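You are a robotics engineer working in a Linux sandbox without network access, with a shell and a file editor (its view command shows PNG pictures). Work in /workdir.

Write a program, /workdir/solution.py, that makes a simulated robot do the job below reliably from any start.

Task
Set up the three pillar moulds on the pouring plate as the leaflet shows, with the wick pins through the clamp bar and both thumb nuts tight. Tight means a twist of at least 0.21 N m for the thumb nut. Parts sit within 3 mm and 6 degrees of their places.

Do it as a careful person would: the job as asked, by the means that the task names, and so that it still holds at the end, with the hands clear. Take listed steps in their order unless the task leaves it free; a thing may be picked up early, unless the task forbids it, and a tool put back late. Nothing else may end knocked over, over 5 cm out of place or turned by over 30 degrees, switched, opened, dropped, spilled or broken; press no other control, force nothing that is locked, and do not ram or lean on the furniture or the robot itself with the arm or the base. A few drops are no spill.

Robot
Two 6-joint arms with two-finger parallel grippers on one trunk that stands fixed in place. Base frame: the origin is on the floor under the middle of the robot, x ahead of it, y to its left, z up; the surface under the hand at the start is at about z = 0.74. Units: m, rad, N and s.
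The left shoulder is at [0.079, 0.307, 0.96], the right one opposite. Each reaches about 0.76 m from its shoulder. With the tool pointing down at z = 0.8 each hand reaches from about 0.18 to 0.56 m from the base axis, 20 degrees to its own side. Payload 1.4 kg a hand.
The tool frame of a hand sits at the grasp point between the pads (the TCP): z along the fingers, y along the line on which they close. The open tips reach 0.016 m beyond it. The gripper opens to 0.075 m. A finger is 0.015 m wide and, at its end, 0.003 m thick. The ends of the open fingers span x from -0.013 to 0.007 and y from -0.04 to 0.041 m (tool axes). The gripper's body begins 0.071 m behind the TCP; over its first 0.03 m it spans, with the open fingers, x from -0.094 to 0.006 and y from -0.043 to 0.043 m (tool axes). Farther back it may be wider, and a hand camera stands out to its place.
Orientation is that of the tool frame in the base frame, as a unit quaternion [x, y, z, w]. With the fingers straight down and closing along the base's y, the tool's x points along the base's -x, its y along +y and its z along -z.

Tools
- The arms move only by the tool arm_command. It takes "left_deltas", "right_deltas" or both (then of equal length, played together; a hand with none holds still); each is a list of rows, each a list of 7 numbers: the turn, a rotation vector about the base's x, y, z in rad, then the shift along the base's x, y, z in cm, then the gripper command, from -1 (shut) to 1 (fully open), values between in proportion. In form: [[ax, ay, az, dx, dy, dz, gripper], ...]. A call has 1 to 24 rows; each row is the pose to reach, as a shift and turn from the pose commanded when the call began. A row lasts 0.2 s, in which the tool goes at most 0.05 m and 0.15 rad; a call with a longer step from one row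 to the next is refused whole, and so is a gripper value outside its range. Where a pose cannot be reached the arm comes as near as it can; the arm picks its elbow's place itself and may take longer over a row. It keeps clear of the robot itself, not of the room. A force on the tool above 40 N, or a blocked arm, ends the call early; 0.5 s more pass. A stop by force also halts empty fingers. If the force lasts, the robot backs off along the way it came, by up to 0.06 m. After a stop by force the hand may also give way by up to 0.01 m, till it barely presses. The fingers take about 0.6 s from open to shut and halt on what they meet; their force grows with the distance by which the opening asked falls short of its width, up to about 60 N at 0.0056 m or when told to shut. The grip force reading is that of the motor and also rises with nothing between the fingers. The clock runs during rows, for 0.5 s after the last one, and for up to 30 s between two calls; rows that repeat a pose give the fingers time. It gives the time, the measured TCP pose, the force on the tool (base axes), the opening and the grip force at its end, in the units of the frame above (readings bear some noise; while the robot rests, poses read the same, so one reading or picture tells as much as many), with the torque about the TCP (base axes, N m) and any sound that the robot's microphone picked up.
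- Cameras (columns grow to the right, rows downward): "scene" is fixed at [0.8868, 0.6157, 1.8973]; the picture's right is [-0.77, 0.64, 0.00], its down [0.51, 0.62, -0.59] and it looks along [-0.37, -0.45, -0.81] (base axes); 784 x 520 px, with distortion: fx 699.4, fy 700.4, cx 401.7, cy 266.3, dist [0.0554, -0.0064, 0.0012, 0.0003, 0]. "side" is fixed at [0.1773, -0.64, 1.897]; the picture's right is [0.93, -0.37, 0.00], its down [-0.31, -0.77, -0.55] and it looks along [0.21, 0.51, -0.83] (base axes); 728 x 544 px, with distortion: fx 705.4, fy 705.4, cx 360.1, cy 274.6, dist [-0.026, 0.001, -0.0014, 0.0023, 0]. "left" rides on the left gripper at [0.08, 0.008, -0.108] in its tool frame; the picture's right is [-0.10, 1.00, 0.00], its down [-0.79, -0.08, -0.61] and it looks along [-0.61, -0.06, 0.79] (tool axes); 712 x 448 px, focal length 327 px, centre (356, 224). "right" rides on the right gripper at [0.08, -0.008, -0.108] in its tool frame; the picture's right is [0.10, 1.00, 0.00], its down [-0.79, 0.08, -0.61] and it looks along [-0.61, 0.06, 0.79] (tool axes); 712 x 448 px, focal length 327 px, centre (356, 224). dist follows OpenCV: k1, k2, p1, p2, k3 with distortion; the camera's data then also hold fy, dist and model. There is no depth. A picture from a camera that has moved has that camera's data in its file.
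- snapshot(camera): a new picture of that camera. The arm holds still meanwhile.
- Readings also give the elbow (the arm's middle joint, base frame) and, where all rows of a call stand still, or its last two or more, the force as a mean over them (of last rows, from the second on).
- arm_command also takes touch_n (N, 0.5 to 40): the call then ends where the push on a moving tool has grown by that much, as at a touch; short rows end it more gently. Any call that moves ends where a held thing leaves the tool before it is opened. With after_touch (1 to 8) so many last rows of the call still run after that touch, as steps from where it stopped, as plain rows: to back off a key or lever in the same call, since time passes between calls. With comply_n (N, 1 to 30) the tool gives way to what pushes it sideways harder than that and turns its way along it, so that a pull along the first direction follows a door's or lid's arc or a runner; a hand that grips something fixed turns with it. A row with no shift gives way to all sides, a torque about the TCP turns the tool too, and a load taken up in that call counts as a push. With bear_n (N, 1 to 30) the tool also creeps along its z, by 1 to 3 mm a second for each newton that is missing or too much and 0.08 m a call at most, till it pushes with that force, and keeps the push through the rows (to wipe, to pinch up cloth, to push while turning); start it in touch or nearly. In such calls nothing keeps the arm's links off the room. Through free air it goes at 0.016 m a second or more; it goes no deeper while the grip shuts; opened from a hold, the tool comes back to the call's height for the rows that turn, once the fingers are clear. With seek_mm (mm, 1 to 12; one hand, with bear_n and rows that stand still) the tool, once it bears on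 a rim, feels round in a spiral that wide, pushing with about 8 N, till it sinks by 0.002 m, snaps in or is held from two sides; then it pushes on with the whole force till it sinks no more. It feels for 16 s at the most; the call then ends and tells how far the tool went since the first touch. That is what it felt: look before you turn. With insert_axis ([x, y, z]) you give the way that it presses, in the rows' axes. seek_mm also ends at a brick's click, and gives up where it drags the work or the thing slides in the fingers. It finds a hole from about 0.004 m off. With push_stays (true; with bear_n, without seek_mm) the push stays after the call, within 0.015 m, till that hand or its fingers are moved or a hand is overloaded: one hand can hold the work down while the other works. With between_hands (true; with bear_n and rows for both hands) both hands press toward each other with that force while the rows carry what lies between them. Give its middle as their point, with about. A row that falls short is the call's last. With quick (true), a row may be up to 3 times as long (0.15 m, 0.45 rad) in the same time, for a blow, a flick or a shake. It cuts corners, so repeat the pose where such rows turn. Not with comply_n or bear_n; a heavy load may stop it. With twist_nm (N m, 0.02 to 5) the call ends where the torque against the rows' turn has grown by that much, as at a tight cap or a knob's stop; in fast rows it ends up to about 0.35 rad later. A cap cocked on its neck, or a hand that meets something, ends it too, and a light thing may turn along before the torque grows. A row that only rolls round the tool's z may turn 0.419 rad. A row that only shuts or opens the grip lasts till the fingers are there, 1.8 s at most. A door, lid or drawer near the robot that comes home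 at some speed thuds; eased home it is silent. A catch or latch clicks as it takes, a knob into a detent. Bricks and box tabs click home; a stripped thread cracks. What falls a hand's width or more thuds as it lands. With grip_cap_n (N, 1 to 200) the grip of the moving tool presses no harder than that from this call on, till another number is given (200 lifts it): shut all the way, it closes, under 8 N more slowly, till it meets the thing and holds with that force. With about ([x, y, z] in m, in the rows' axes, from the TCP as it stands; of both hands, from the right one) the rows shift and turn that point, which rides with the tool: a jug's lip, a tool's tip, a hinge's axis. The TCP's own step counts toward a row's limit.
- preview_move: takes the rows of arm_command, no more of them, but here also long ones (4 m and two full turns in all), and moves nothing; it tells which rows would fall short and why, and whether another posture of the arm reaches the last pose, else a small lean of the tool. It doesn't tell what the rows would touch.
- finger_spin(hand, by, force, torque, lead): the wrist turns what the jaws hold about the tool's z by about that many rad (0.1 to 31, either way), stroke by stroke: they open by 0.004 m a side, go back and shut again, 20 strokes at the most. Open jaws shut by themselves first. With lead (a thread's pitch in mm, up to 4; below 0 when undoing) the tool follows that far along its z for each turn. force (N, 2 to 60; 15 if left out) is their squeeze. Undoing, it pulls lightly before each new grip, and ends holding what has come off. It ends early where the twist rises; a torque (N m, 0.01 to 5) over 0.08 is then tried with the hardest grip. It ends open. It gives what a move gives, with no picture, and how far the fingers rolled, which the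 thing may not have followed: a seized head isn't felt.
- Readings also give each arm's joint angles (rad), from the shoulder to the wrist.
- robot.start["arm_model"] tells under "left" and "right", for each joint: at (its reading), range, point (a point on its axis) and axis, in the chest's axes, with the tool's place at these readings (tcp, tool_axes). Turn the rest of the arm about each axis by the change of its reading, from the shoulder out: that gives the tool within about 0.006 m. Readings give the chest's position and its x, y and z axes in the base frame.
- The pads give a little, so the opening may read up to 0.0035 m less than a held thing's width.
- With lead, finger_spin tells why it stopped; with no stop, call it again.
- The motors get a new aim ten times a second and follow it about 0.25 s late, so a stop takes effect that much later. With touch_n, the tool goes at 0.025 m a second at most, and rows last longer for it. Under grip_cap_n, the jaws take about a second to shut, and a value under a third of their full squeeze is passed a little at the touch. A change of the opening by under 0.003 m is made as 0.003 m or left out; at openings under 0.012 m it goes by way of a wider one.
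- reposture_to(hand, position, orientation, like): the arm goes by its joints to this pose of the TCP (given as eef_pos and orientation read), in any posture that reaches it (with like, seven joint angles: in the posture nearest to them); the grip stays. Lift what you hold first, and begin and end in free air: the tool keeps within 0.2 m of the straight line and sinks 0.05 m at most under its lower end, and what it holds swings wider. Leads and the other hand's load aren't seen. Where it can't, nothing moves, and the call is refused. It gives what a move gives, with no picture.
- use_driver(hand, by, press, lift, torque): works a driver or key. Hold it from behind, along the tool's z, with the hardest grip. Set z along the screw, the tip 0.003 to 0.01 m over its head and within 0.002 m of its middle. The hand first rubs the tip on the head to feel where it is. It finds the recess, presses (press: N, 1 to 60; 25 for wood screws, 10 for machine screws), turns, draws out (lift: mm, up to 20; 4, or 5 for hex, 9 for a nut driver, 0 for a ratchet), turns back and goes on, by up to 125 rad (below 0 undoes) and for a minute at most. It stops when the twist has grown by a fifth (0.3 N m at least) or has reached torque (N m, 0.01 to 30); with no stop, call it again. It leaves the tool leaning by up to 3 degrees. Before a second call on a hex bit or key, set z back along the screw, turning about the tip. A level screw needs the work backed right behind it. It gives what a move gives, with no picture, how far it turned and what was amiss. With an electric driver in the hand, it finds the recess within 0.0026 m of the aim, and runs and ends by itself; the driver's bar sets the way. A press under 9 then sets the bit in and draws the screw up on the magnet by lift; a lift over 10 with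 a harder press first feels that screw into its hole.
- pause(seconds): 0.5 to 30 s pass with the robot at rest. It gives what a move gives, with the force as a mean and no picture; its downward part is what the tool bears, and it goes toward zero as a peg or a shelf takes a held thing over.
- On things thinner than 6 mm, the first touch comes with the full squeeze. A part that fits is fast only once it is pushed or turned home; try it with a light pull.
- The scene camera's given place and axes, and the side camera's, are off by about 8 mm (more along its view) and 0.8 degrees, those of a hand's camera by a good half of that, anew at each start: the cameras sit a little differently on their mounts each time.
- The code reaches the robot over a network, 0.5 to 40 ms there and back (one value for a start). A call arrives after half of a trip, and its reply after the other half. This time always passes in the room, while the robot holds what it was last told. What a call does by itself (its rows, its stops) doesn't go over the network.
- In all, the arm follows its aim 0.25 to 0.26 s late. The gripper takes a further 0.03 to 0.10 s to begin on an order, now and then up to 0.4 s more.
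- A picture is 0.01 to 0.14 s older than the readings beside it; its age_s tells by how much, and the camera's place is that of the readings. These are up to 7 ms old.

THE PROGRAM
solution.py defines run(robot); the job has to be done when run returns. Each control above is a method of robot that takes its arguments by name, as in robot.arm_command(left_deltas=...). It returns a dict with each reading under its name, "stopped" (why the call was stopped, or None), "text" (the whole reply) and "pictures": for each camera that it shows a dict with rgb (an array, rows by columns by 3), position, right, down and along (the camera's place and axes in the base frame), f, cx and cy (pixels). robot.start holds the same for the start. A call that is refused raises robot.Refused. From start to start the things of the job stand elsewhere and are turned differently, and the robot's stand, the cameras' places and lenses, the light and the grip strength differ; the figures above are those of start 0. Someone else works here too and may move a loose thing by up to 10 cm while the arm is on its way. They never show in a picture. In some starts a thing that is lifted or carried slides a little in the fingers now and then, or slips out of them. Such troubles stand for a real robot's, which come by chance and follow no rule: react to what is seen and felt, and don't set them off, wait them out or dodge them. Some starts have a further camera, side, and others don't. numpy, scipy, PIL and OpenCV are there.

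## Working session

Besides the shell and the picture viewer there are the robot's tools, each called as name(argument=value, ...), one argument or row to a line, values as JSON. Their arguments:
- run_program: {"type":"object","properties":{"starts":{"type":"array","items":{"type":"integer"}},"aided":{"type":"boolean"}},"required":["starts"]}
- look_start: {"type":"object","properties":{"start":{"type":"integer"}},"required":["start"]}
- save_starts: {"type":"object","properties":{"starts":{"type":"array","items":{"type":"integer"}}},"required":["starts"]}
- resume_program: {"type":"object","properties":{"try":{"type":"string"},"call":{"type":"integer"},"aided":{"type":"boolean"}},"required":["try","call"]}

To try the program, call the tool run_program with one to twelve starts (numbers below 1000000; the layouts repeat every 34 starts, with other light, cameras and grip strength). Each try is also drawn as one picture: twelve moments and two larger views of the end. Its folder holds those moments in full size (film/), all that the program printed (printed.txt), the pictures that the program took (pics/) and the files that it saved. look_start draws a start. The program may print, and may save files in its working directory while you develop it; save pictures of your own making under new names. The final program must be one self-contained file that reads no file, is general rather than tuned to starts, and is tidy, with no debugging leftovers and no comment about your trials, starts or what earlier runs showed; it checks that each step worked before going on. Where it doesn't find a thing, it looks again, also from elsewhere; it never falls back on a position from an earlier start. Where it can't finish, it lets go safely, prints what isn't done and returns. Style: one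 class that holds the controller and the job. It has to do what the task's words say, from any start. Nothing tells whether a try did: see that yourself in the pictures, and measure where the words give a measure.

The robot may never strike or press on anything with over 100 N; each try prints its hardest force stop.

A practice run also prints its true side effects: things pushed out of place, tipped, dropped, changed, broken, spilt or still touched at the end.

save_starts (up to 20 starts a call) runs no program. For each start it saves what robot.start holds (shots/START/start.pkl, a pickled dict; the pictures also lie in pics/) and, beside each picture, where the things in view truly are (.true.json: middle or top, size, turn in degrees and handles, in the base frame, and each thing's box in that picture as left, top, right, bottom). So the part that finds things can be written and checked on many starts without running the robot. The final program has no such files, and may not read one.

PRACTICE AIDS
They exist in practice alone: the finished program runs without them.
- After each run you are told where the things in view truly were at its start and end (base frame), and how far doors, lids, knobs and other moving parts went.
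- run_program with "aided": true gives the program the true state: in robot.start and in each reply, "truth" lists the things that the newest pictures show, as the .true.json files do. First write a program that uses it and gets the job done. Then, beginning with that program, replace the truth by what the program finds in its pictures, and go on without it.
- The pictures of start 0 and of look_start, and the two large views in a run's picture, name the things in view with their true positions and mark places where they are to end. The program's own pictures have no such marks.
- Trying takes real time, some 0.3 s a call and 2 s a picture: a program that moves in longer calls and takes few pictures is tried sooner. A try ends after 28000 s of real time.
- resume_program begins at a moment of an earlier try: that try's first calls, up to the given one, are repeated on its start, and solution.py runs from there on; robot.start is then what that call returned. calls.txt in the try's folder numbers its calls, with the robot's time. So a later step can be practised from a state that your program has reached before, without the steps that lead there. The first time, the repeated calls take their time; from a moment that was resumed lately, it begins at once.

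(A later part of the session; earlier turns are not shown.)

```bash
cd /workdir; cat src/c_vision.py
```

```text
    # ---- Seeing ----

    def view(self, arm, picture):
        """Prepares a hand camera's picture. The small error of the arm's model is partly new in each."""
        keep = .7 * np.exp(-np.linalg.norm(gap(arm.seen_at, arm.reading) * [1, 1, 1, 200, 200, 200]) / 50)
        block = arm.tool.block
        arm.tool.T = twist(keep * gap(np.eye(4), arm.tool.T))
        self.P[block] *= keep
        self.P[:, block] *= keep
        self.P[block, block] += (1 - keep ** 2) * spread(.5, .5, .12, .12)
        arm.seen_at = arm.reading
        image = cv2.GaussianBlur(picture['rgb'].astype(np.float32), (0, 0), .5)
        gx, gy = (cv2.Sobel(image, cv2.CV_32F, dx, 1 - dx) / 8 for dx in (1, 0))
        xx, xy, yy = (gx * gx).sum(2), (gx * gy).sum(2), (gy * gy).sum(2)
        grain = cv2.GaussianBlur(np.dstack([xx - yy, 2 * xy]) / (xx + yy + 8 ** 2)[..., None], (0, 0), 1.8)
        return Record(arm=arm, image=image, grain=grain, f=picture['f'], centre=np.array([picture['cx'], picture['cy']]) - .5,
                      hand=gripper(round(arm.opening) + (arm.load is not None)))

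    @staticmethod
    def pixels(view, points):
        return view.f * points[..., :2] / np.maximum(points[..., 2:], 1) + view.centre

    @staticmethod
    def inside(view, uv, margin=3):
        return ((uv > margin) & (uv < np.array(view.image.shape[1::-1]) - 1 - margin)).all(-1)

    def blockers(self, view, thing=None):
        """What may hide a thing: shapes with their poses in the camera's frame."""
        back = inv(self.where(view.arm.camera))
        other = self.other(view.arm)
        return [(t.shape, back @ self.where(t)) for t in self.things if t is not thing] + [
            (view.hand, inv(view.arm.camera.T)), (gripper(round(other.opening)), back @ self.where(other.tool))]

    def outline(self, view, shape, blockers, T):
        """The visible edge samples of a shape at pose T in the camera's frame, and which share of it they are."""
        eye, edges = inv(T)[:3, 3], [shape.edges]
        for radius, z0, z1, x in shape.rods:
            out = eye[:2] - [x, 0]
            if np.linalg.norm(out) > 1.05 * radius:
                for angle in np.arctan2(out[1], out[0]) + np.array([-1, 1]) * np.arccos(radius / np.linalg.norm(out)):
                    foot = [x + radius * np.cos(angle), radius * np.sin(angle)]
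                    edges.append(line([*foot, z0], [*foot, z1], 3.))
        edges = np.vstack(edges)
        if shape is not view.hand:
            edges = edges[~hidden(shape, edges[:, :3], eye)]
        points = put(T, edges[:, :3])
        shown = (points[:, 2] > 20) & self.inside(view, self.pixels(view, points))
        rays = points / np.linalg.norm(points, axis=1)[:, None]
        for other, U in blockers:
            middle = put(U, other.middle)[0]
            near = shown & (np.linalg.norm(np.cross(rays, middle), axis=1) < other.radius + 3)
            if near.any():
                shown[near] = ~hidden(other, put(inv(U), points[near]), inv(U)[:3, 3])
        edges, points = edges[shown], points[shown]
        along = 10 * (self.pixels(view, points + .1 * edges[:, 3:6] @ T[:3, :3].T) - self.pixels(view, points))
        scale = np.linalg.norm(along, axis=1) + 1e-9
        return Record(points=edges[:, :3], normals=along[:, ::-1] * [-1, 1] / scale[:, None],
                      weights=np.minimum(scale * edges[:, 6] / 3, 1), share=shown.mean() if len(shown) else 0)

    def slopes(self, view, edge, T):
        """How each sample moves across its edge in the picture as the shape moves in its own axes."""
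        points = put(T, edge.points)
        across = view.f / points[:, 2:] * np.c_[edge.normals, -(edge.normals * points[:, :2]).sum(1) / points[:, 2]]
        across = across @ T[:3, :3]
        return self.pixels(view, points), np.c_[across, np.cross(edge.points, across)]

    @staticmethod
    def ridges(view, uv, normals, reach):
        """Colour steps along each sample's normal: their distances and how clear they are."""
        offsets = np.arange(-reach - 1, reach + 1.1, .5)
        grid = uv[:, None] + offsets[:, None] * normals[:, None]
        lines = [cv2.remap(view.image, (grid + k * normals[:, None, ::-1] * [1, -1]).astype(np.float32), None,
                           cv2.INTER_CUBIC, borderMode=cv2.BORDER_REPLICATE) for k in (-1, 0, 1)]
        profile = sum(lines) / 3
        slope = np.linalg.norm(profile[:, 2:] - profile[:, :-2], axis=2)
        a, b, c = slope[:, :-2], slope[:, 1:-1], slope[:, 2:]
        askew = np.linalg.norm(lines[2] - lines[0], axis=2)[:, 2:-2] / 2
        clear = np.where((b > a) & (b >= c) & (b > 3), b ** 2 / (b ** 2 + 7 ** 2 + 6 * askew ** 2), 0)
        best = np.argsort(-clear, 1)[:, :5]
        places = offsets[2:-2] + .25 * (a - c) / np.minimum(a - 2 * b + c, -1e-6)
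        return np.take_along_axis(places, best, 1), np.take_along_axis(clear, best, 1)

    def fit(self, view, trace, T, S, x):
        """Draws an outline onto the picture's edges, from T moved by x on, with S as the prior covariance of x."""
        result = Record(score=0., x=x, size=0., share=0.)
        for widths in ((2.5, 2.5, 2, 1.6, 1.3), (1.2, 1, .8, .7, .7, .7)):
            U = T @ twist(x)
            edge = trace(U)
            if edge.weights.sum() < 6:
                return result
            start = self.pixels(view, put(U, edge.points))
            places, clear = self.ridges(view, start, edge.normals, int(3 * widths[0]))
            for width in widths:
                uv, J = self.slopes(view, edge, T @ twist(x))
                off = places - ((uv - start) * edge.normals).sum(1)[:, None]
                match = clear * np.exp(-.5 * (off / width) ** 2)
                total = match.sum(1)
                weights = edge.weights * total / (total + .3)
                H = J.T @ (J * weights[:, None]) / (1.3 * width) ** 2
                pull = J.T @ (edge.weights * (match * off).sum(1) / (total + .3)) / (1.3 * width) ** 2 + H @ x
                x = S @ np.linalg.solve(np.eye(6) + H @ S, pull)
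        parallel = (edge.normals @ edge.normals.T) ** 16 @ edge.weights     # so that no one straight edge makes the score
        score = np.average(total / (total + .3), weights=edge.weights / (parallel + 3) ** .75)
        return Record(score=score, x=x, H=H, pull=pull, size=edge.weights.sum(), share=edge.share)

    def rate(self, view, edge, poses):
        """How well the grain of the picture runs along an outline at each of many poses."""
        some = slice(None, None, 1 + len(edge.points) // 90)
        nx, ny = edge.normals[some].T
        grain = cv2.remap(view.grain, self.pixels(view, put(poses, edge.points[some])).astype(np.float32), None, cv2.INTER_LINEAR)
        return (grain[..., 0] * (nx * nx - ny * ny) + grain[..., 1] * 2 * nx * ny) @ edge.weights[some] / edge.weights[some].sum()

    def doubt(self, view, edge, T, S):
        """By how many pixels an outline may be off."""
        J = self.slopes(view, edge, T)[1]
        return np.sqrt(np.einsum('ij,jk,ik->i', J, S, J).mean()) if edge.weights.sum() > 6 else 0

    def hunt(self, view, trace, T, S):
        """The best fit of an outline whose pose is T give or take S; trace gives the outline for a pose."""
        edge = trace(T)
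        starts, doubt = [np.zeros(6)], self.doubt(view, edge, T, S)
        if doubt > 2.2:
            J = self.slopes(view, edge, T)[1]
            values, vectors = np.linalg.eigh(S)
            root = vectors * np.sqrt(np.maximum(values, 0))
            X = 1.3 * self.dice.standard_normal((int(min(300 * doubt, 8000)), 6)) @ root.T
            for jitter in (.3, .15, .07):
                elite = X[np.argsort(-self.rate(view, edge, T @ twist(X)))[:40]]
                X = np.vstack([elite, np.repeat(elite, 25, 0) + jitter * self.dice.standard_normal((1000, 6)) @ root.T])
            for x in X[np.argsort(-self.rate(view, edge, T @ twist(X)))[:300]]:
                if len(starts) < 4 and all(np.std(J @ (x - s)) > 2 for s in starts):
                    starts.append(x)
        return max((self.fit(view, trace, T, S, x) for x in starts), key=lambda f: f.score)

    def expect(self, view, node):
        """A node's pose in the camera's frame, how that changes with the state, and its covariance."""
        (W, J), (C, JC) = self.locate(node), self.locate(view.arm.camera)
        G = J - adjoint(inv(W) @ C) @ JC
        return inv(C) @ W, G, G @ self.P @ G.T

    def accept(self, G, found, bias):
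        """Feeds a fit to the filter, allowing for a bias, in mm, that all its edges share."""
        soften = inv(np.eye(6) + found.H @ spread(bias, bias, bias / 2, bias / 2))
        self.correct(G, soften @ found.H, soften @ found.pull)

    def see_fingers(self, view):
        """Measures from the open fingers how the camera sits on its mount."""
        camera = view.arm.camera
        T = inv(camera.T)
        G = np.zeros((6, len(self.P)))
        G[:, camera.block] = -adjoint(camera.T)
        found = self.hunt(view, partial(self.outline, view, view.hand, []), T, G @ self.P @ G.T)
        if found.score > .55:
            self.accept(G, found, .5)
        return found.score > .55

    def measure(self, view, thing):
        """Fits one thing to the picture. Returns the score, or None where too little of it shows."""
        T, G, S = self.expect(view, thing)
        trace = partial(self.outline, view, thing.shape, self.blockers(view, thing))
        share = trace(T).share
        if share < (.25 if thing.shape.radius < 100 else .05):
            return None
        slack = self.slack(thing) * (share > .2)
        found = self.hunt(view, trace, T, S + slack)
        if thing.parent is not None and not thing.placed and thing is not self.plate and found.score < view.arm.clarity:
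            wide = 12 * slack + spread(0, 2, 2, 0)
            slid = self.hunt(view, trace, T, S + wide)
            found, slack = (slid, wide) if slid.score > found.score + .03 else (found, slack)
        if found.size < 15:
            return None
        score = found.score / view.arm.clarity + FAINT * (thing is self.plate)
        if score > GOOD:
            view.arm.clarity += .04 * (found.score - view.arm.clarity)
            blur = inv(found.H + 1e-6 * np.eye(6)) + spread(.3, .3, .2, .2)
            if found.x @ np.linalg.solve(S + blur, found.x) > 14:
                self.P[thing.block, thing.block] += 4 * slack
            self.accept(G, found, np.linalg.norm(T[:3, 3]) / 1500)
        return score

    def align(self, view, things):
        """Where the camera's own pose is in doubt, fits all standing things as one."""
        T, G, S = self.expect(view, things[0])
        members = [(t.shape, self.blockers(view, t), inv(self.where(things[0])) @ self.where(t)) for t in things]

        def trace(U):
            edges = [self.outline(view, shape, [(s, U @ inv(T) @ B) for s, B in blockers[:-2]] + blockers[-2:], U @ link)
                     for shape, blockers, link in members]
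            return Record(points=np.vstack([put(link, e.points) for e, (_, _, link) in zip(edges, members)]), share=1.,
                          normals=np.vstack([e.normals for e in edges]), weights=np.concatenate([e.weights for e in edges]))

        if self.doubt(view, trace(T), T, S) > 3:
            found = self.hunt(view, trace, T, S)
            if found.score < .64 * view.arm.clarity or found.size < 60:
                return False
            self.accept(G, found, .7)
        return True

    def slack(self, thing):
        """How far a thing may have shifted since the last picture: on the board, or between the fingers."""
        if thing.placed:
            return np.zeros((6, 6))
        if thing.parent is None or thing.parent is self.plate:
            return self.resting(1, 1, thing.T)
        A = adjoint(inv(thing.T) @ pose(PAD))
        return A @ np.diag(np.square([1, .2, 1, .2 * DEG, 1.5 * DEG, .3 * DEG])) @ A.T

    def study(self, view):
        """Measures every thing near the camera, the most prominent first. Returns whether the picture fits as a whole."""
        eye, load = self.where(view.arm.camera)[:3, 3], view.arm.load
        if load is not None and load.shape.soft:
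            load.shape = squeezed(self.kit[load.name], (view.arm.opening + .6) / load.shape.width)
        for thing in self.things:
            thing.score, thing.distance = None, np.linalg.norm(self.where(thing)[:3, 3] - eye)
        near = sorted((t for t in self.things if t.distance < 330 + 2 * t.shape.radius), key=lambda t: t.distance / t.shape.radius)
        standing = [t for t in near if t.parent is None or t.parent is self.plate]
        if standing and not self.align(view, standing):
            return False
        for thing in near:
            thing.score = self.measure(view, thing)
        scores = [t.score for t in standing if t.score is not None]
        if len(scores) > 1 and np.percentile(scores, 70) < GOOD * .9:
            return False
        for thing in near:
            if thing.parent is None and thing is not self.plate and thing.name not in self.strayed and (thing.score or 1) < GOOD / 2:
                self.forget(thing)
        return True

    def tinted(self, view, name, T):
        """Whether the picture has a part's colour where the part would be."""
        uv = self.pixels(view, put(T, self.kit[name].tone))
        uv = uv[self.inside(view, uv)].astype(int)
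        if not len(uv):
            return False
        hue, saturation, _ = cv2.cvtColor(np.median(view.image[uv[:, 1], uv[:, 0]], 0)[None, None] / 255, cv2.COLOR_RGB2HSV)[0, 0]
        if name not in HUES:
            return saturation < .45
        return saturation > .3 and abs((hue - HUES[name] + 180) % 360 - 180) < 22

    def picture(self, arm):
        return self.robot.snapshot(camera=arm.hand)['pictures'][arm.hand]

    def look(self, arm):
        """Takes and studies a picture; where it fits badly, another one, with less trust in the hand's and the plate's pose."""
        for again in (True, False):
            view = self.view(arm, self.picture(arm))
            if not arm.mounted and arm.opening > OPEN - 2:
                arm.mounted = self.see_fingers(view)
            view.aligned = self.study(view)
            if view.aligned or not again:
                return view
            self.P[arm.tool.block, arm.tool.block] += spread(6, 6, 1.5, 1.5)
            if self.plate is not None and self.plate.parent is None:
                self.P[self.plate.block, self.plate.block] += spread(4, 0, 0, 2)
            self.play(arm, [arm.aim])

    # ---- Finding ----

    def leads(self, view, name, spots, rests, anywhere):
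        """The most promising poses of a kind of part within 30 mm of the spots, in any of some poses of rest."""
        shape, hands, back = self.kit[name], self.blockers(view)[-2:], inv(self.where(view.arm.camera))
        grid, leads = np.mgrid[-30:31:3, -30:31:3, :1].reshape(3, -1).T, []
        for spot in spots:
            shifts = twist(np.c_[grid, 0 * grid][anywhere | self.vacant(spot + grid)])
            for rest in rests if len(shifts) else ():
                W = shifted(rest, spot)
                edge = self.outline(view, shape, hands, back @ W)
                if edge.share > .3 and edge.weights.sum() > 12:
                    rates = self.rate(view, edge, back @ shifts @ W)
                    leads.append((rates.max(), shifts[rates.argmax()] @ W))
        best, count = [], 24 if anywhere else 8
        for _, W in sorted(leads, key=lambda lead: -lead[0])[:5 * count]:
            if sum(np.linalg.norm((W - other)[:3, 3]) < 15 for other in best) < count / 4 and self.tinted(view, name, back @ W):
                best.append(W)
        return best[:count]

    def scan(self, view, name, spots, yaws):
        """Fits of a kind of part that stands on the board near one of the spots."""
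        camera, J = self.locate(view.arm.camera)
        trace, finds = partial(self.outline, view, self.kit[name], self.blockers(view)), []
        for W in self.leads(view, name, spots, [pose(yaw=yaw) for yaw in yaws], False):
            T = inv(camera) @ W
            G = adjoint(inv(T)) @ J
            S = self.resting(2.5, np.ptp(yaws[:2]) / DEG / 2) + G @ self.P @ G.T * np.outer(*2 * [[0, 0, 1, 1, 1, 0]])
            fit = self.hunt(view, trace, T, S)
            if fit.score > min(.51, .82 * view.arm.clarity) and fit.share > (.35 if name == 'plate' else .5) and fit.size > 12:
                finds.append(Record(name=name, fit=fit, merit=fit.score, seen=T @ twist(fit.x), W=upright(W @ twist(fit.x)), S=self.resting(3, 3)))
        return finds

    def scan_fallen(self, view, name, spots):
        """Fits of a kind of part that has fallen over or onto something, made of edges that no known thing explains."""
        shape, back, known = self.kit[name], inv(self.where(view.arm.camera)), np.zeros(view.image.shape[:2])
        for thing in self.things:
            T = back @ self.where(thing)
            for uv in self.pixels(view, put(T, self.outline(view, thing.shape, self.blockers(view, thing), T).points)):
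                cv2.circle(known, uv.round().astype(int).tolist(), 2, 1, -1)
        view = Record(**{**vars(view), 'grain': view.grain * (1 - .7 * known[..., None]).astype(np.float32)})
        rests = [lying(shape, yaw, lean, np.pi / 2 if lean > 1 else self.dice.uniform(0, 2 * np.pi))
                 for lean in shape.leans for yaw in np.arange(0, 360, 10) * DEG]
        trace, finds, A = partial(self.outline, view, shape, self.blockers(view)), [], adjoint(pose(shape.middle))
        for W in self.leads(view, name, spots, rests, True):
            T = back @ W
            ray = np.r_[inv(T)[:3, 3] - shape.middle, 0, 0, 0] / 20
            fit = self.hunt(view, trace, T, A @ spread(2.5, 2.5, 6, 10 * bool(shape.sides)) @ A.T + np.outer(ray, ray))
            W, T = W @ twist(fit.x), T @ twist(fit.x)
            if fit.score > .8 * view.arm.clarity and fit.share > .5 and fit.size > 12 and put(W, shape.cloud)[:, 2].min() > BOARD - 12:
                u, v = self.pixels(view, put(T, trace(T).points)).round().astype(int).T
                S = A @ spread(4, 4, 12, 10 * bool(shape.sides)) @ A.T + np.outer(ray, ray)
                finds.append(Record(name=name, merit=fit.score * (1 - known[v, u].mean()), W=W, S=S @ inv(np.eye(6) + fit.H @ S / 100)))
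        return [find for find in finds if find.merit > .68 * view.arm.clarity]

    def shows(self, thing):
        """Whether a thing shows clearly from two more sides."""
        scores = []
        for turns in ((-1, -.6), (.6, 1)):
            if min(scores, default=1) > GOOD and self.peer(put(self.where(thing), thing.shape.middle)[0], turns) and thing.score:
                scores.append(thing.score)
        return bool(scores) and np.mean(scores) > SURE and min(scores) > GOOD

    def confirm(self, finds):
        """Takes the best few of some doubtful fits as things, if a closer look bears them out."""
        tried = []
        for find in sorted(finds, key=lambda f: -f.merit):
            middle = put(find.W, self.kit[find.name].middle)[0]
            if find.name in self.missing() and len(tried) < 4 and all(np.linalg.norm(middle - other) > 15 for other in tried):
                tried.append(middle)
                thing = self.add_thing(find.name, find.W, find.S)
                if not self.shows(thing):
                    self.things = [t for t in self.things if t is not thing]

    def vacant(self, points, margin=8, skip=None):
        """Whether points lie clear of the known things' footprints."""
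        free = np.ones(len(points), bool)
        for thing in self.things:
            if thing.parent is None and thing is not skip:
                sides = ConvexHull(put(self.where(thing), thing.shape.cloud)[:, :2]).equations
                free &= (points[:, :2] @ sides[:, :2].T + sides[:, 2]).max(1) > margin
        return free

    def missing(self):
        return [name for name, count in NEEDED.items() if sum(t.name == name for t in self.things) < count]

    def adopt(self, view, finds):
        """Takes the best of the fits as the things that are missing."""
        for find in sorted(finds, key=lambda f: -f.fit.score):
            W = self.where(view.arm.camera) @ find.seen
            if find.name in self.missing() and self.vacant(W[None, :3, 3])[0]:
                T, G, _ = self.expect(view, self.add_thing(find.name, upright(W), self.resting(30, 20)))
                find.fit.pull = find.fit.H @ gap(np.eye(4), inv(T) @ find.seen)
                self.accept(G, find.fit, .4)

    def peer(self, point, turns=(-.5, 0, .5), hands=HANDS):
        """Looks at a point of the board from above all things, with the hand that gets there best."""
        options = []
        for arm in (self.arms[hand] for hand in hands):
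            out = np.arctan2(*(point - arm.points[0])[1::-1])
            for tilt in np.arange(0, 51, 10) * DEG:
                poses = np.array([pose(point, pointing(tilt, out + turn)) @ pose([10, 0, -200 / np.cos(tilt)]) for turn in turns])
                options += [(cost + 2 * tilt, arm, T) for cost, T in zip(self.strain(arm, poses), poses) if cost < np.inf]
        for _, arm, T in sorted(options, key=lambda option: option[0])[:4]:
            arm.grip = OPEN if arm.load is None else arm.grip
            if self.reach(arm, T):
                return self.look(arm)
        return None

    def find_plate(self, askew=12):
        """Searches for the plate, which lies across the robot's way give or take so many degrees."""
        def fits(point, spots):
            view = self.peer(point, hands=HANDS[:1])
            yaws = np.add.outer([-90, 90], np.arange(-askew, askew + 1, 3)) * DEG
            return view, [find for way in yaws if view for find in self.scan(view, 'plate', point + spots, way)]

        for x, y in ((460, 170), (460, 310), (460, 30), (580, 170), (380, 170), (580, 310), (580, 30)):
            finds = fits(np.array([x, y, BOARD]), np.mgrid[-60:121:60, -120:121:60, :1].reshape(3, -1).T)[1]
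            if finds:
                self.adopt(*fits(max(finds, key=lambda find: find.merit).W[:3, 3], np.zeros((1, 3))))
            if 'plate' not in self.missing():
                return self.things[-1]
        raise RuntimeError('the pouring plate is not to be seen')

    def find_plate_again(self):
        if self.peer(self.where(self.plate)[:3, 3]) and (self.plate.score or 0) < SURE + FAINT:
            rack = [t for t in self.things if t is self.plate or t.parent is self.plate]
            self.things = [t for t in self.things if not any(t is part for part in rack)]
            try:
                self.plate = self.find_plate(30)
            finally:
                self.things += [t for t in rack if t.parent is not None or t is self.plate]
            for thing in rack:
                thing.parent = thing.parent and self.plate
        self.plate.astray = False

    def in_sight(self, view, points):
        """Which points of the base frame a picture shows, well inside its frame and not too far off."""
        camera = self.where(view.arm.camera)
        seen = put(inv(camera), points)
        shown = (seen[:, 2] > 20) & self.inside(view, self.pixels(view, seen), 22) & (np.linalg.norm(seen, axis=1) < 400)
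        for shape, U in self.blockers(view):
            shown &= ~hidden(shape, put(inv(U), seen), inv(U)[:3, 3])
        return shown

    def search(self, view, spots, fallen):
        """Searches a picture near the spots for the missing parts. Every kind gets a trial where any has been found."""
        def standing(spots):
            return [find for name in self.missing() for find in self.scan(view, name, spots, self.headings(name))]

        finds = standing(spots[spots[:, 2] < BOARD + 1])
        finds += standing(np.unique([[*find.W[:2, 3].round(-1), BOARD] for find in finds], axis=0))
        self.adopt(view, [find for find in finds if find.merit > .97 * view.arm.clarity or not fallen])
        if fallen:
            self.confirm([find for find in finds if self.vacant(find.W[None, :3, 3])[0]]
                         + [find for name in self.missing() for find in self.scan_fallen(view, name, spots)])

    def find(self, near, fallen=True):
        """Searches the board and the top of the rack for the loose parts that are missing, from the point near outward."""
        tiles = put(self.site, np.mgrid[-360:361:60, -210:91:60, :1].reshape(3, -1).T) * [1, 1, 0] + [0, 0, BOARD]
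        top = 121 if 'clamp bar on' in self.done else 26
        tiles = np.vstack([tiles, put(self.where(self.plate), line([-170, 0, top], [170, 0, top], 48)[:, :3])])
        for turns in ((-.5, 0, .5), (-1.3, -1, 1, 1.3)):
            unseen, point = np.ones(len(tiles), bool), np.r_[near[:2], BOARD]
            while self.missing() and unseen.any():
                view = self.peer(point, turns + self.dice.uniform(-.2, .2, 1))
                if view and view.aligned:
                    shown = self.in_sight(view, tiles + [0, 0, 20])
                    self.search(view, tiles[shown], fallen)
                    unseen &= ~shown
                unseen &= np.linalg.norm(tiles - point, axis=1) > 45
                costs = np.linalg.norm(tiles - point, axis=1) + .5 * np.linalg.norm(tiles - near, axis=1)
                first = tiles[np.where(unseen, costs, np.inf).argmin()]
                point = tiles[unseen & (np.linalg.norm(tiles - first, axis=1) < 130)].mean(0) if unseen.any() else point
                unseen &= (tiles != first).any(1) | (np.linalg.norm(first - point) < 45)
            fallen = True

    def headings(self, name):
        sides = self.kit[name].sides
        count = 45 if name == 'clamp bar' else 24 // sides if sides else 1
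        return heading(self.site) + np.arange(count) * 2 * np.pi / max(sides, 1) / count
```

```bash
cd /workdir; cat src/d_motion.py src/e_plan.py
```

```text
    # ---- Moving ----

    def command(self, arm, aims, **options):
        """One call with commanded poses as its rows. Returns whether the arm got through them all."""
        steps = gap(arm.aim, aims)
        rows = np.c_[steps[:, 3:], steps[:, :3] / 10, np.full(len(steps), 2 * arm.grip / OPEN - 1)]
        self.reply = self.robot.arm_command(**{arm.hand + '_deltas': rows.tolist()}, **options)
        stop = self.reply['stopped'] or ''
        short = any('reach' in key for key in self.reply)
        arm.aim, arm.adrift = aims[-1], arm.adrift or short
        for each in self.arms.values():
            self.read(each)
            if stop:
                each.aim, each.adrift = each.reading, True
        for each in self.arms.values():
            if each.load is not None and (each.opening < .6 * each.held or each is arm and 'left the tool' in stop and not self.holds(arm)):
                thing, each.load = each.load, None
                self.forget(thing)
                self.shaken = True
                raise RuntimeError(f'the {thing.name} slipped out of the fingers')
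        require(not stop or 'torque grew' in stop, f'the {arm.hand} arm was stopped')
        return not stop and not short

    def holds(self, arm):
        self.study(self.view(arm, self.picture(arm)))
        return seen(arm.load)

    def play(self, arm, aims, **options):
        """Plays commanded poses, in as many rows and calls as they take."""
        rows, last = [], arm.aim
        for aim in aims:
            step = gap(last, aim)
            count = 1 + int(max(np.linalg.norm(step[:3]) / 48, np.linalg.norm(step[3:]) / .145) / (3 if 'quick' in options else 1))
            rows += [moved(last, step * (i + 1) / count) for i in range(count)]
            last = aim
        return all(self.command(arm, chunk, **options) for chunk in np.array_split(np.array(rows), (len(rows) + 23) // 24))

    def drive(self, arm, path, free=True, wrench=np.zeros(6), **options):
        """Leads the joints along a path, with each command ahead of its joint by the joint's friction.

        free: nothing is touched on the way, so that what is missing at the end tells of the arm's lag.
        wrench: the force and torque (N, N mm) that the tool is to exert at the end.
        """
        commands, sense, last = [], np.zeros(6), arm.q
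        extra = wrench @ self.forward(arm, path[-1])[1] / 1000 / STIFFNESS
        for i, q in enumerate(path):
            sense = np.where(np.abs(q - last) > 7e-4, np.sign(q - last), sense)
            commands.append(q + arm.sag + sense * arm.friction + extra * min(1, (i + 1) / min(len(path), 4)))
            last = q
        aims = self.forward(arm, np.clip(commands + commands[-1:] * (len(path) > 2), *arm.limits))[0]
        done = self.play(arm, aims, **options)
        if done and free:
            arm.sag = np.clip(arm.sag + .35 * (last - arm.q), -.06, .06)
            arm.friction = np.clip(arm.friction + .06 * sense * (last - arm.q), FRICTION / 3, FRICTION * 2)
        return done

    def glide(self, arm, T, pace=15, **options):
        """Moves the tool straight to the true pose T, by so many mm a row."""
        now = self.where(arm.tool)
        step = gap(now, T)
        count = 1 + int(max(np.linalg.norm(step[:3]) / pace, np.linalg.norm(step[3:]) / .08))
        path, leeway = self.joints_for(arm, np.array([moved(now, step * (i + 1) / count) for i in range(count)]), arm.q)
        return leeway[-1].min() > .01 and self.drive(arm, path, **options)

    def settle(self, arm, T, points, across, up=2.):
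        """Brings the tool to T, so that the given points of the tool frame are off by less than across and up."""
        for attempt in range(14):
            off = put(self.where(arm.tool), points) - put(T, points)
            if max(np.linalg.norm(off[:, :2], axis=1).max() / across, np.abs(off[:, 2]).max() / up) < 1 + attempt / 8:
                return True
            if not self.glide(arm, T):
                break
        return False

    def press(self, arm, T, point, force, rock=0.):
        """Leans on a point of the tool frame straight down with a force, and rocks it round the vertical, as the tool is held at T."""
        pivot, push = pose(put(T, point[None])[0]), np.array([0, 0, -force])
        yaws = rock * np.array([0, 0, 0, 0] + ([1, 1, 1, 0, -1, -1, -1, 0] * 2 if rock else []))
        path = self.joints_for(arm, np.array([pivot @ pose(yaw=yaw) @ inv(pivot) @ T for yaw in yaws]), arm.q)[0]
        return self.drive(arm, path, free=False, wrench=np.r_[push, np.cross(T[:3, :3] @ point, push)])

    def jaws(self, arm, opening, **options):
        arm.grip = min(opening, OPEN)
        self.play(arm, [arm.aim] * 2, **options)

    def surroundings(self, skip):
        """All that a hand has to keep clear of, as convex bodies and as points."""
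        things = [(t.shape, self.where(t)) for t in self.things if t is not skip]
        bodies = [carried(W, body) for shape, W in things for body, _ in shape.bodies] + [np.array([[0, 0, 1, BOARD]]), TRUNK]
        if self.site is not None:
            bodies.append(carried(self.site, LEAFLET))
        return Record(bodies=bodies, cloud=np.vstack([put(W, shape.cloud) for shape, W in things] + [np.zeros((1, 3))]))

    @staticmethod
    def room(poses, opening, load, around):
        """How far a hand and its load stay from the surroundings at each tool pose."""
        hand = gripper(round(opening))
        bodies, cloud = [faces + [0, 0, 0, 3 * (i > 3)] for i, faces in enumerate(hand.faces)], hand.cloud
        if load is not None:
            bodies += [carried(load.T, body) for body, _ in load.shape.bodies]
            cloud = np.vstack([cloud, put(load.T, load.shape.cloud)])
        middle, reach = (cloud.max(0) + cloud.min(0)) / 2, np.ptp(cloud, axis=0) / 2 + 35
        near = (points[(np.abs(points - middle) < reach).all(1)] for points in (put(inv(T), around.cloud) for T in poses))
        return np.minimum(apart(bodies, near), apart(around.bodies, (put(T, cloud) for T in poses)))

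    def lane(self, arm, goal, around):
        """The curve of joint angles that keeps a held part low and over bare board, where a fall does it the least harm."""
        load = arm.load
        first, last = self.true_pose(arm, np.array([arm.q, goal])) @ load.T
        ends = np.array([first[:3, 3], last[:3, 3]])

        def carrying(points):
            far = np.linalg.norm(points[:, None] - ends, axis=2)
            share = far[:, :1] / far.sum(1, keepdims=True)
            return twist(np.c_[points, share * gap(first, last)[3:]]) @ pose(turn=first[:3, :3]) @ inv(load.T), share

        grid = put(self.site, np.mgrid[-360:361:20, -180:61:20, 28:189:20].reshape(3, -1).T)
        points = np.vstack([ends, grid[np.linalg.norm(grid[:, None, :2] - ends[:, :2], axis=2).sum(1) < np.linalg.norm(ends[0] - ends[1]) + 160]])
        poses, share = carrying(points)
        able = self.joints_for(arm, poses, arm.q + share * (goal - arm.q))[1].min(1) > .03
        room = np.zeros(len(points))
        room[able] = self.room(poses[able], arm.opening, load, around)
        harm = sum(~self.vacant(points, load.shape.width / 2 + margin) for margin in (0, 12, 30))
        harm += np.abs(put(inv(self.site), points)[:, 1] + 70) > 80
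        cost = (1 + ((points[:, 2] - BOARD) / 50) ** 2) * (1 + harm) + 2e4 * np.exp(-np.maximum(room, 0) / 2.5)
        tree = KDTree(points)
        onward, nodes = dijkstra(tree.sparse_distance_matrix(tree, 36).multiply(cost), indices=1, return_predecessors=True)[1], [0]
        while onward[nodes[-1]] >= 0:
            nodes.append(onward[nodes[-1]])
        points = np.vstack([points[nodes], ends[1]])
        steps = np.linalg.norm(np.diff(points, axis=0), axis=1)
        poses, share = carrying(gaussian_filter1d(resample(points, steps, np.arange(-30, steps.sum() + 35, 5) / steps.sum()), 2, 0)[::2])
        return self.joints_for(arm, poses, arm.q + share * (goal - arm.q))[0]

    def curves(self, arm, goal, around):
        """Curves of joint angles to the goal, each with the room it needs and its pace: the lane for a load, then ever higher arches."""
        if arm.load is not None:
            yield self.lane(arm, goal, around), 11, 18
        ends, s = np.array([arm.q, goal]), np.linspace(0, 1, 41)[:, None]
        weights, poses = [1, 3, 3, 1] * s ** np.arange(4) * (1 - s) ** np.arange(3, -1, -1), self.true_pose(arm, ends)
        folded = np.c_[ends[:, :1], np.tile([-.1, 1.4, 1.3], (2, 1)), ends[:, 4:]]
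        raised = self.joints_for(arm, shifted(poses @ pose([0, 0, -20]), [0, 0, 60]), ends)[0]
        for up in (.28 * (folded - ends), raised - ends):
            for first, second in sorted(np.ndindex(6, 6), key=lambda pair: sum(pair) + max(pair)):
                yield np.clip(weights @ [arm.q, arm.q + first * up[0], goal + second * up[1], goal], *arm.limits), 20, 26

    def route(self, arm, goal):
        """The joint angles, row by row, of the first curve that leads clear of all things to the goal."""
        around, best = self.surroundings(arm.load), (-np.inf, None)
        around.bodies += [carried(self.where(self.other(arm).tool), faces + [0, 0, 0, 20]) for faces in gripper(OPEN).faces]
        for curve, margin, pace in self.curves(arm, goal, around):
            poses = self.true_pose(arm, curve)
            steps = np.linalg.norm(gap(poses[:-1], poses[1:]) * [1, 1, 1, 300, 300, 300], axis=1)
            length = np.r_[0, np.cumsum(steps)]
            room = self.room(poses, max(arm.grip, arm.opening), arm.load, around)
            need = np.minimum(margin, np.minimum(room[0] + .15 * length, room[-1] + .15 * (length[-1] - length)) - 2)
            spare = (room - need).min() if room.min() > min(3, room[0] - .5, room[-1] - .5) else -np.inf
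            if spare > best[0]:
                t = np.linspace(0, 1, 4 + int(length[-1] / pace))[1:]
                best = spare, resample(curve, steps, t * t * (3 - 2 * t))
            if spare > 0:
                break
        return best[1]

    def anchor(self, arm):
        """Commands an arm to where it is, since a stop or a row that fell short leaves its commanded pose unknown."""
        aim = arm.reading
        self.reply = self.robot.reposture_to(hand=arm.hand, position=(aim[:3, 3] / 1000).tolist(), like=self.reply[arm.hand + '_joint angles'],
                                             orientation=Rotation.from_matrix(aim[:3, :3]).as_quat().tolist())
        self.read(arm)
        arm.aim, arm.adrift, arm.sag = aim, False, np.zeros(6)

    def travel(self, arm, goal):
        """Takes an arm through free air to joint angles."""
        if arm.adrift:
            self.anchor(arm)
        path = self.route(arm, goal)
        return path is not None and self.drive(arm, path)

    def reach(self, arm, T):
        """Takes the tool through free air to the true pose T, with the other arm out of the way."""
        self.park(self.other(arm))
        goal, leeway = self.joints_for(arm, T)
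        return leeway.min() > .01 and self.travel(arm, goal)

    def park(self, arm):
        goal = np.array([-.7, -.1, 1.7, 1.35, 1.57, 0])
        return np.abs(arm.q - goal).max() < .1 or self.travel(arm, goal)

    # ---- Planning ----

    def strain(self, arm, poses):
        """How awkward tool poses are for an arm; infinite where it can't take them."""
        q, leeway = self.joints_for(arm, poses)
        cost = np.exp(-leeway / .15).sum(-1) + .08 * q[..., 5] ** 2 + .4 * (q[..., 4] - np.pi / 2) ** 2
        hand = put(self.forward(arm, q)[0], gripper(OPEN).cloud)
        clear = (hand @ TRUNK[:, :3].T - TRUNK[:, 3]).max(-1).min(-1)
        return np.where((leeway.min(-1) > (.06 if arm.load is None else .03)) & (clear > 6), cost + np.exp(-np.abs(clear) / 10), np.inf)

    def stance(self, arm, thing, W, link, rise, opening, margin=.3):
        """The best way for a hand to stand at a part's pose W: its cost, and the turn of the part that goes with it.

        link: the tool's pose in the part's frame. The hand also has to get rise above that and to back away, with a margin.
        """
        turns = alike(thing.shape)
        at = W @ turns @ link
        poses = np.array([at, shifted(at, [0, 0, rise]), at @ pose([0, 0, -BACK / 2]), at @ pose([0, 0, -BACK])])
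        costs, best = self.strain(arm, poses.reshape(-1, 4, 4)).reshape(4, -1).max(0), (np.inf, None)
        around = self.surroundings(thing)
        for k in np.argsort(costs):
            if costs[k] >= best[0]:
                break
            room = self.room(poses[:, k], opening, None, around)
            if room[0] > .3 and room[1:].min() > margin:
                best = min(best, (costs[k] + .1 * max(0, 8 - room.min()), turns[k]), key=lambda b: b[0])
        return best

    def grips(self, thing, source, tilts=TILTS):
        """The ways in which a hand can take a part at a pose, the best first; after repeated mishaps, in a shuffled order."""
        shape, grips = thing.shape, []
        for tilt, hold, arm in product(tilts, shape.holds, self.arms.values()):
            link = hold @ grip(shape, tilt)
            cost, turn = self.stance(arm, thing, source, link, 20, min(shape.width + 18, OPEN))
            if turn is not None:
                cost += 2 * abs(tilt) + abs(hold[0, 3]) / 50 + self.dice.uniform(0, max(self.mishaps - 1, 0))
                grips.append(Record(cost=cost, arm=arm, link=link, turn=turn))
        return sorted(grips, key=lambda each: each.cost)

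    def plan(self, thing, grips, goal, rise, margin=.3):
        """The best of the grips with which a part can also be set down at a pose."""
        best = Record(cost=np.inf)
        for each in grips:
            if each.cost < best.cost:
                cost = each.cost + self.stance(each.arm, thing, goal, each.link, rise, thing.shape.width + 6, margin)[0]
                best = Record(**{**vars(each), 'cost': cost}) if cost < best.cost else best
        return best

    def spots(self, thing, near):
        """Poses on the board where a part would have room, the nearest to a point first; at last, lying toward the robot."""
        shape, places = thing.shape, put(self.site, np.mgrid[-330:331:30, -180:61:30, :1].reshape(3, -1).T) * [1, 1, 0] + [0, 0, BOARD]
        lies = [lying(shape, yaw * DEG, shape.leans[0], np.pi / 2) for yaw in (180, 150, 210, 120, 240) if shape.leans[0]]
        for rests, margin in (([pose(yaw=heading(self.site))], 30), (lies, 12)):
            for place, rest in product(places[np.argsort(np.linalg.norm(places - near, axis=1))], rests):
                cloud = put(shifted(rest, place), shape.cloud)
                if self.vacant(cloud, margin, thing).all() and np.abs(put(inv(self.site), cloud)[:, 0]).max() < 360:
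                    yield shifted(rest, place)

    def swing(self, point):
        """The hand, its grip and the clockwise run of headings with which a nut at a point is best turned."""
        best = Record(value=-np.inf)
        for arm in self.arms.values():
            yaws = np.arctan2(*(point - arm.points[0])[1::-1]) - np.arange(-20, 21) * STEP
            for tilt in TILTS:
                link = grip(self.kit['thumb nut'], tilt)
                poses = np.array([pose(point, yaw=yaw) @ link for yaw in yaws])
                costs = np.maximum(self.strain(arm, poses), self.strain(arm, poses @ pose([0, 0, -30])))
                for count in (4, 8, 12, 16, 20):
                    worst = np.lib.stride_tricks.sliding_window_view(costs, count + 1).max(1)
                    value = 1.5 * np.log(count) - worst.min() - 2 * tilt
                    if value > best.value:
                        best = Record(value=value, arm=arm, link=link, yaws=yaws[worst.argmin():][:count + 1])
        return best
```

```bash
cd /workdir; cat src/z_dev.py; cat dev/mk.sh dev/x2.py
```

```text
import time, pickle, os, traceback
np.set_printoptions(precision=2, suppress=True, linewidth=220)
NM = lambda n: n.replace(' mould', '').replace('pouring ', '').replace('nylon ', '')
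Base = MouldRack
say = print


def print(*a, **k):
    if os.getcwd() == '/workdir':
        return say(*a, **k)
    with open('log.txt', 'a') as f:
        say(*a, file=f)


class Dev(Base):
    calls = 0

    def __init__(self, robot):
        super().__init__(robot)
        self.note(robot.start)

    def note(self, r):
        self.now = r.get('truth') or []

    def command(self, arm, aims, **k):
        self.calls += 1
        try:
            return super().command(arm, aims, **k)
        finally:
            ex = {a: b for a, b in self.reply.items() if 'reach' in a or 'sound' in a}
            if self.reply['stopped'] or ex:
                print('   !', self.calls, self.reply['time_s'], self.reply['stopped'], ex, self.where(arm.tool)[:3, 3].round(), round(arm.opening, 1))

    def anchor(self, arm):
        self.calls += 1
        print('  ANCHOR', self.calls)
        super().anchor(arm)

    def picture(self, arm):
        r = self.robot.snapshot(camera=arm.hand)
        self.calls += 1
        self.note(r)
        if os.path.exists('/workdir/dev/dump'):
            self.dump(f'lk_{self.calls}.pkl', hand=arm.hand, shot=r['pictures'][arm.hand], truth=self.now)
        return r['pictures'][arm.hand]

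    def study(self, view):
        t0, arm = time.process_time(), view.arm
        C0 = self.where(arm.camera)
        L0 = arm.load and arm.load.T
        things = list(self.things)
        aligned = super().study(view)
        d = gap(C0, self.where(arm.camera))
        slid = '' if arm.load is None else f' slid {gap(L0, arm.load.T)[:3].round(1)} {(gap(L0, arm.load.T)[3:] / DEG).round(1)}'
        print(f"  look {self.calls} {arm.hand} t={self.reply['time_s']}{'' if aligned else ' UNALIGNED'}", d[:3].round(1), (d[3:] / DEG).round(1),
              ' '.join(f"{t.name[0]}{t.name.split()[-1][:2]}{t.score:.2f}" for t in things if t.score is not None), round(time.process_time() - t0, 1), slid)
        return aligned

    def adopt(self, view, finds):
        print('  finds', [(f.name, round(float(f.fit.score), 2), (self.where(view.arm.camera) @ f.seen)[:2, 3].round().tolist()) for f in sorted(finds, key=lambda f: -f.fit.score)], round(time.process_time()))
        super().adopt(view, finds)

    def forget(self, thing):
        print('  FORGET', thing.name, self.where(thing)[:3, 3].round(), thing.score)
        super().forget(thing)

    def compare(self, things=None):
        for t in things or self.things:
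            W = self.where(t)
            c = put(W, t.shape.middle)[0]
            cands = [x for x in self.now if NM(x['name']) == t.name]
            if cands:
                x = min(cands, key=lambda x: np.linalg.norm(1000 * np.array(x['centre']) - c))
                pl = [p for p in self.now if NM(p['name']) == 'plate']
                rel = pl and put(inv(pose([*(1000 * np.array(pl[0]['centre'][:2])), BOARD], yaw=heading(self.where(self.plate)))), 1000 * np.array([x['centre']]))[0].round(1)
                print('   cmp', t.name, c.round(1), (c - 1000 * np.array(x['centre'])).round(1), round(heading(W) / DEG, 1), x.get('yaw'), 'tilt', x.get('tilt'), 'rel', rel)

    def dump(self, name, **more):
        nodes = [t for t in self.nodes if hasattr(t, 'shape')]
        shapes = [t.shape for t in nodes]
        for t in nodes:
            t.shape = None if t.shape is self.kit[t.name] else t.shape
        d = {k: v for k, v in self.__dict__.items() if k not in ('robot', 'kit')}
        d['reply'] = {k: v for k, v in self.reply.items() if k != 'pictures'}
        pickle.dump({**d, **more}, open(name, 'wb'))
        for t, shape in zip(nodes, shapes):
            t.shape = shape

    def save(self, stage):
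        self.stage = stage
        self.dump(f'ck_{self.calls}.pkl')
        print(f'CHECKPOINT stage {stage} call {self.calls} t={self.reply["time_s"]} cpu={time.process_time():.0f} clock={time.strftime("%H:%M:%S")}')

    @classmethod
    def load(cls, name, robot=None):
        m = cls.__new__(cls)
        m.__dict__.update(pickle.load(open(name, 'rb')))
        m.robot, m.kit, m.mishaps = robot, kit(), 0
        if 'picture' in m.__dict__:
            m.shot = m.__dict__.pop('picture')
        for t in m.nodes:
            if hasattr(t, 'shape'):
                t.tries = getattr(t, 'tries', 0)
                t.shape = t.shape or m.kit[t.name]
                t.shape.flips, t.shape.leans = m.kit[t.name].flips, m.kit[t.name].leans
        if not hasattr(m, 'done'):
            m.done, m.shaken = {'parts found', 'plate within reach'}, False
            for t in m.things:
                if t.placed:
                    x = t.T[0, 3]
                    t.placed = 'clamp bar on' if t.name == 'clamp bar' else f"{t.name} on the {HANDS[int(x > 0)]} stud" if abs(x) > 100 else f"{t.name} at the {list(POCKETS)[round(x / 78) + 1]} pocket"
                    m.done.add(t.placed)
        return m

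    @classmethod
    def start(cls, robot):
        if robot.start.get('time_s', 0) == 0 and 'arm_model' in robot.start:
            m = cls(robot)
            m.stage = 0
            return m
        return cls.load(open('/workdir/dev/resume.txt').read().strip(), robot)

    def settle(self, arm, T, points, *a):
        n = self.calls
        ok = super().settle(arm, T, points, *a)
        if not ok or self.calls - n > 3:
            print('  settle', ok, self.calls - n, (put(self.where(arm.tool), points) - put(T, points)).round(1).tolist(), 'sag', (1000 * arm.sag).round(), 'fr', (1000 * arm.friction).round())
        return ok

    def jaws(self, arm, opening, **k):
        super().jaws(arm, opening, **k)
        if k:
            print('  jaws', round(arm.opening, 1), self.reply[arm.hand + '_finger_force'])

    def approach(self, thing, plan):
        if plan.cost < np.inf:
            print(' grasp', thing.name, round(plan.cost, 1), plan.arm.hand, round(np.arctan2(plan.link[0, 2], -plan.link[2, 2]) / DEG))
        super().approach(thing, plan)

    def draw_plate(self):
        self.chatty = True
        try:
            super().draw_plate()
        finally:
            self.chatty = False
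            self.compare()

    def glide(self, arm, T, **k):
        done = super().glide(arm, T, **k)
        if getattr(self, 'chatty', 0) and 'wrench' in k:
            print('   pull', k['wrench'][:3].round(), gap(self.where(arm.tool), T)[:3].round(1), (gap(self.where(arm.tool), T)[3:] / DEG).round(1), self.reply[arm.hand + '_ft_force'])
        return done

    def short_of(self, thing, seat):
        off = super().short_of(thing, seat)
        print('    off', off[:3].round(1), (off[3:] / DEG).round(1), [self.reply[h + '_ft_force'] for h in HANDS if self.arms[h].load is thing])
        return off

    def release(self, arm, *a):
        thing = arm.load
        try:
            super().release(arm, *a)
        finally:
            self.compare([thing])

    def twist_felt(self, arm, nut):
        tq = super().twist_felt(arm, nut)
        print(f'    twist {tq:.2f} yaw {heading(self.where(arm.tool)) / DEG:.0f} h {nut.T[2, 3] - CLAMPED:.1f}', self.reply[arm.hand + '_ft_force'], round(arm.opening, 1),
              [(x['centre'][2], x.get('yaw')) for x in self.now if x['name'][-3:] == 'nut'])
        return tq

    def swing(self, point):
        s = super().swing(point)
        print(' swing', s.arm.hand, round(s.value, 1), (s.yaws[[0, -1]] / DEG).round(), round(np.arccos(-s.link[2, 2]) / DEG))
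        return s

    def attempt(self, step):
        def logged():
            try:
                return step()
            except Exception as e:
                print(' TROUBLE', self.calls, self.reply['time_s'], repr(e))
                say('TROUBLE', self.calls, str(e)[:60])
                open('truth.txt', 'a').write(f"{self.calls} {[(NM(x['name']), x['centre'], x.get('tilt')) for x in self.now]}\n")
                self.dump(f'tr_{self.calls}.pkl')
                raise
        return super().attempt(logged)

    def advance(self):
        print('STEP', len(self.done), self.steps()[0][0])
        self.stage = len(self.done)
        super().advance()

    def confirm(self, finds):
        print('  fallen', [(f.name, round(float(f.merit), 2), put(inv(self.site) @ f.W, self.kit[f.name].middle)[0].round().tolist(), round(np.arccos(f.W[2, 2]) / DEG)) for f in sorted(finds, key=lambda f: -f.merit)[:4]], round(time.process_time()))
        super().confirm(finds)

    def shows(self, thing):
        ok = super().shows(thing)
        print('  confirmed' if ok else '  refuted', thing.name, round(np.arccos(self.where(thing)[2, 2]) / DEG))
        self.compare([thing])
        return ok

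    def go(self, last=99):
        while self.steps() and len(self.done) <= last:
            trouble = self.attempt(self.advance)
            if trouble:
                print('FAILED', self.steps()[0][0], trouble)
                say('FAILED', self.steps()[0][0], trouble)
                break
            self.save(len(self.done))
        print('let go', self.attempt(self.let_go), self.reply['time_s'])
#!/bin/bash
# usage: mk.sh experiment-file
cd /workdir; cat src/[a-y]_*.py src/z_dev.py $1 > solution.py; python3 -c "import ast;ast.parse(open('/workdir/solution.py').read())"


def run(robot):
    Dev.start(robot).go()
```

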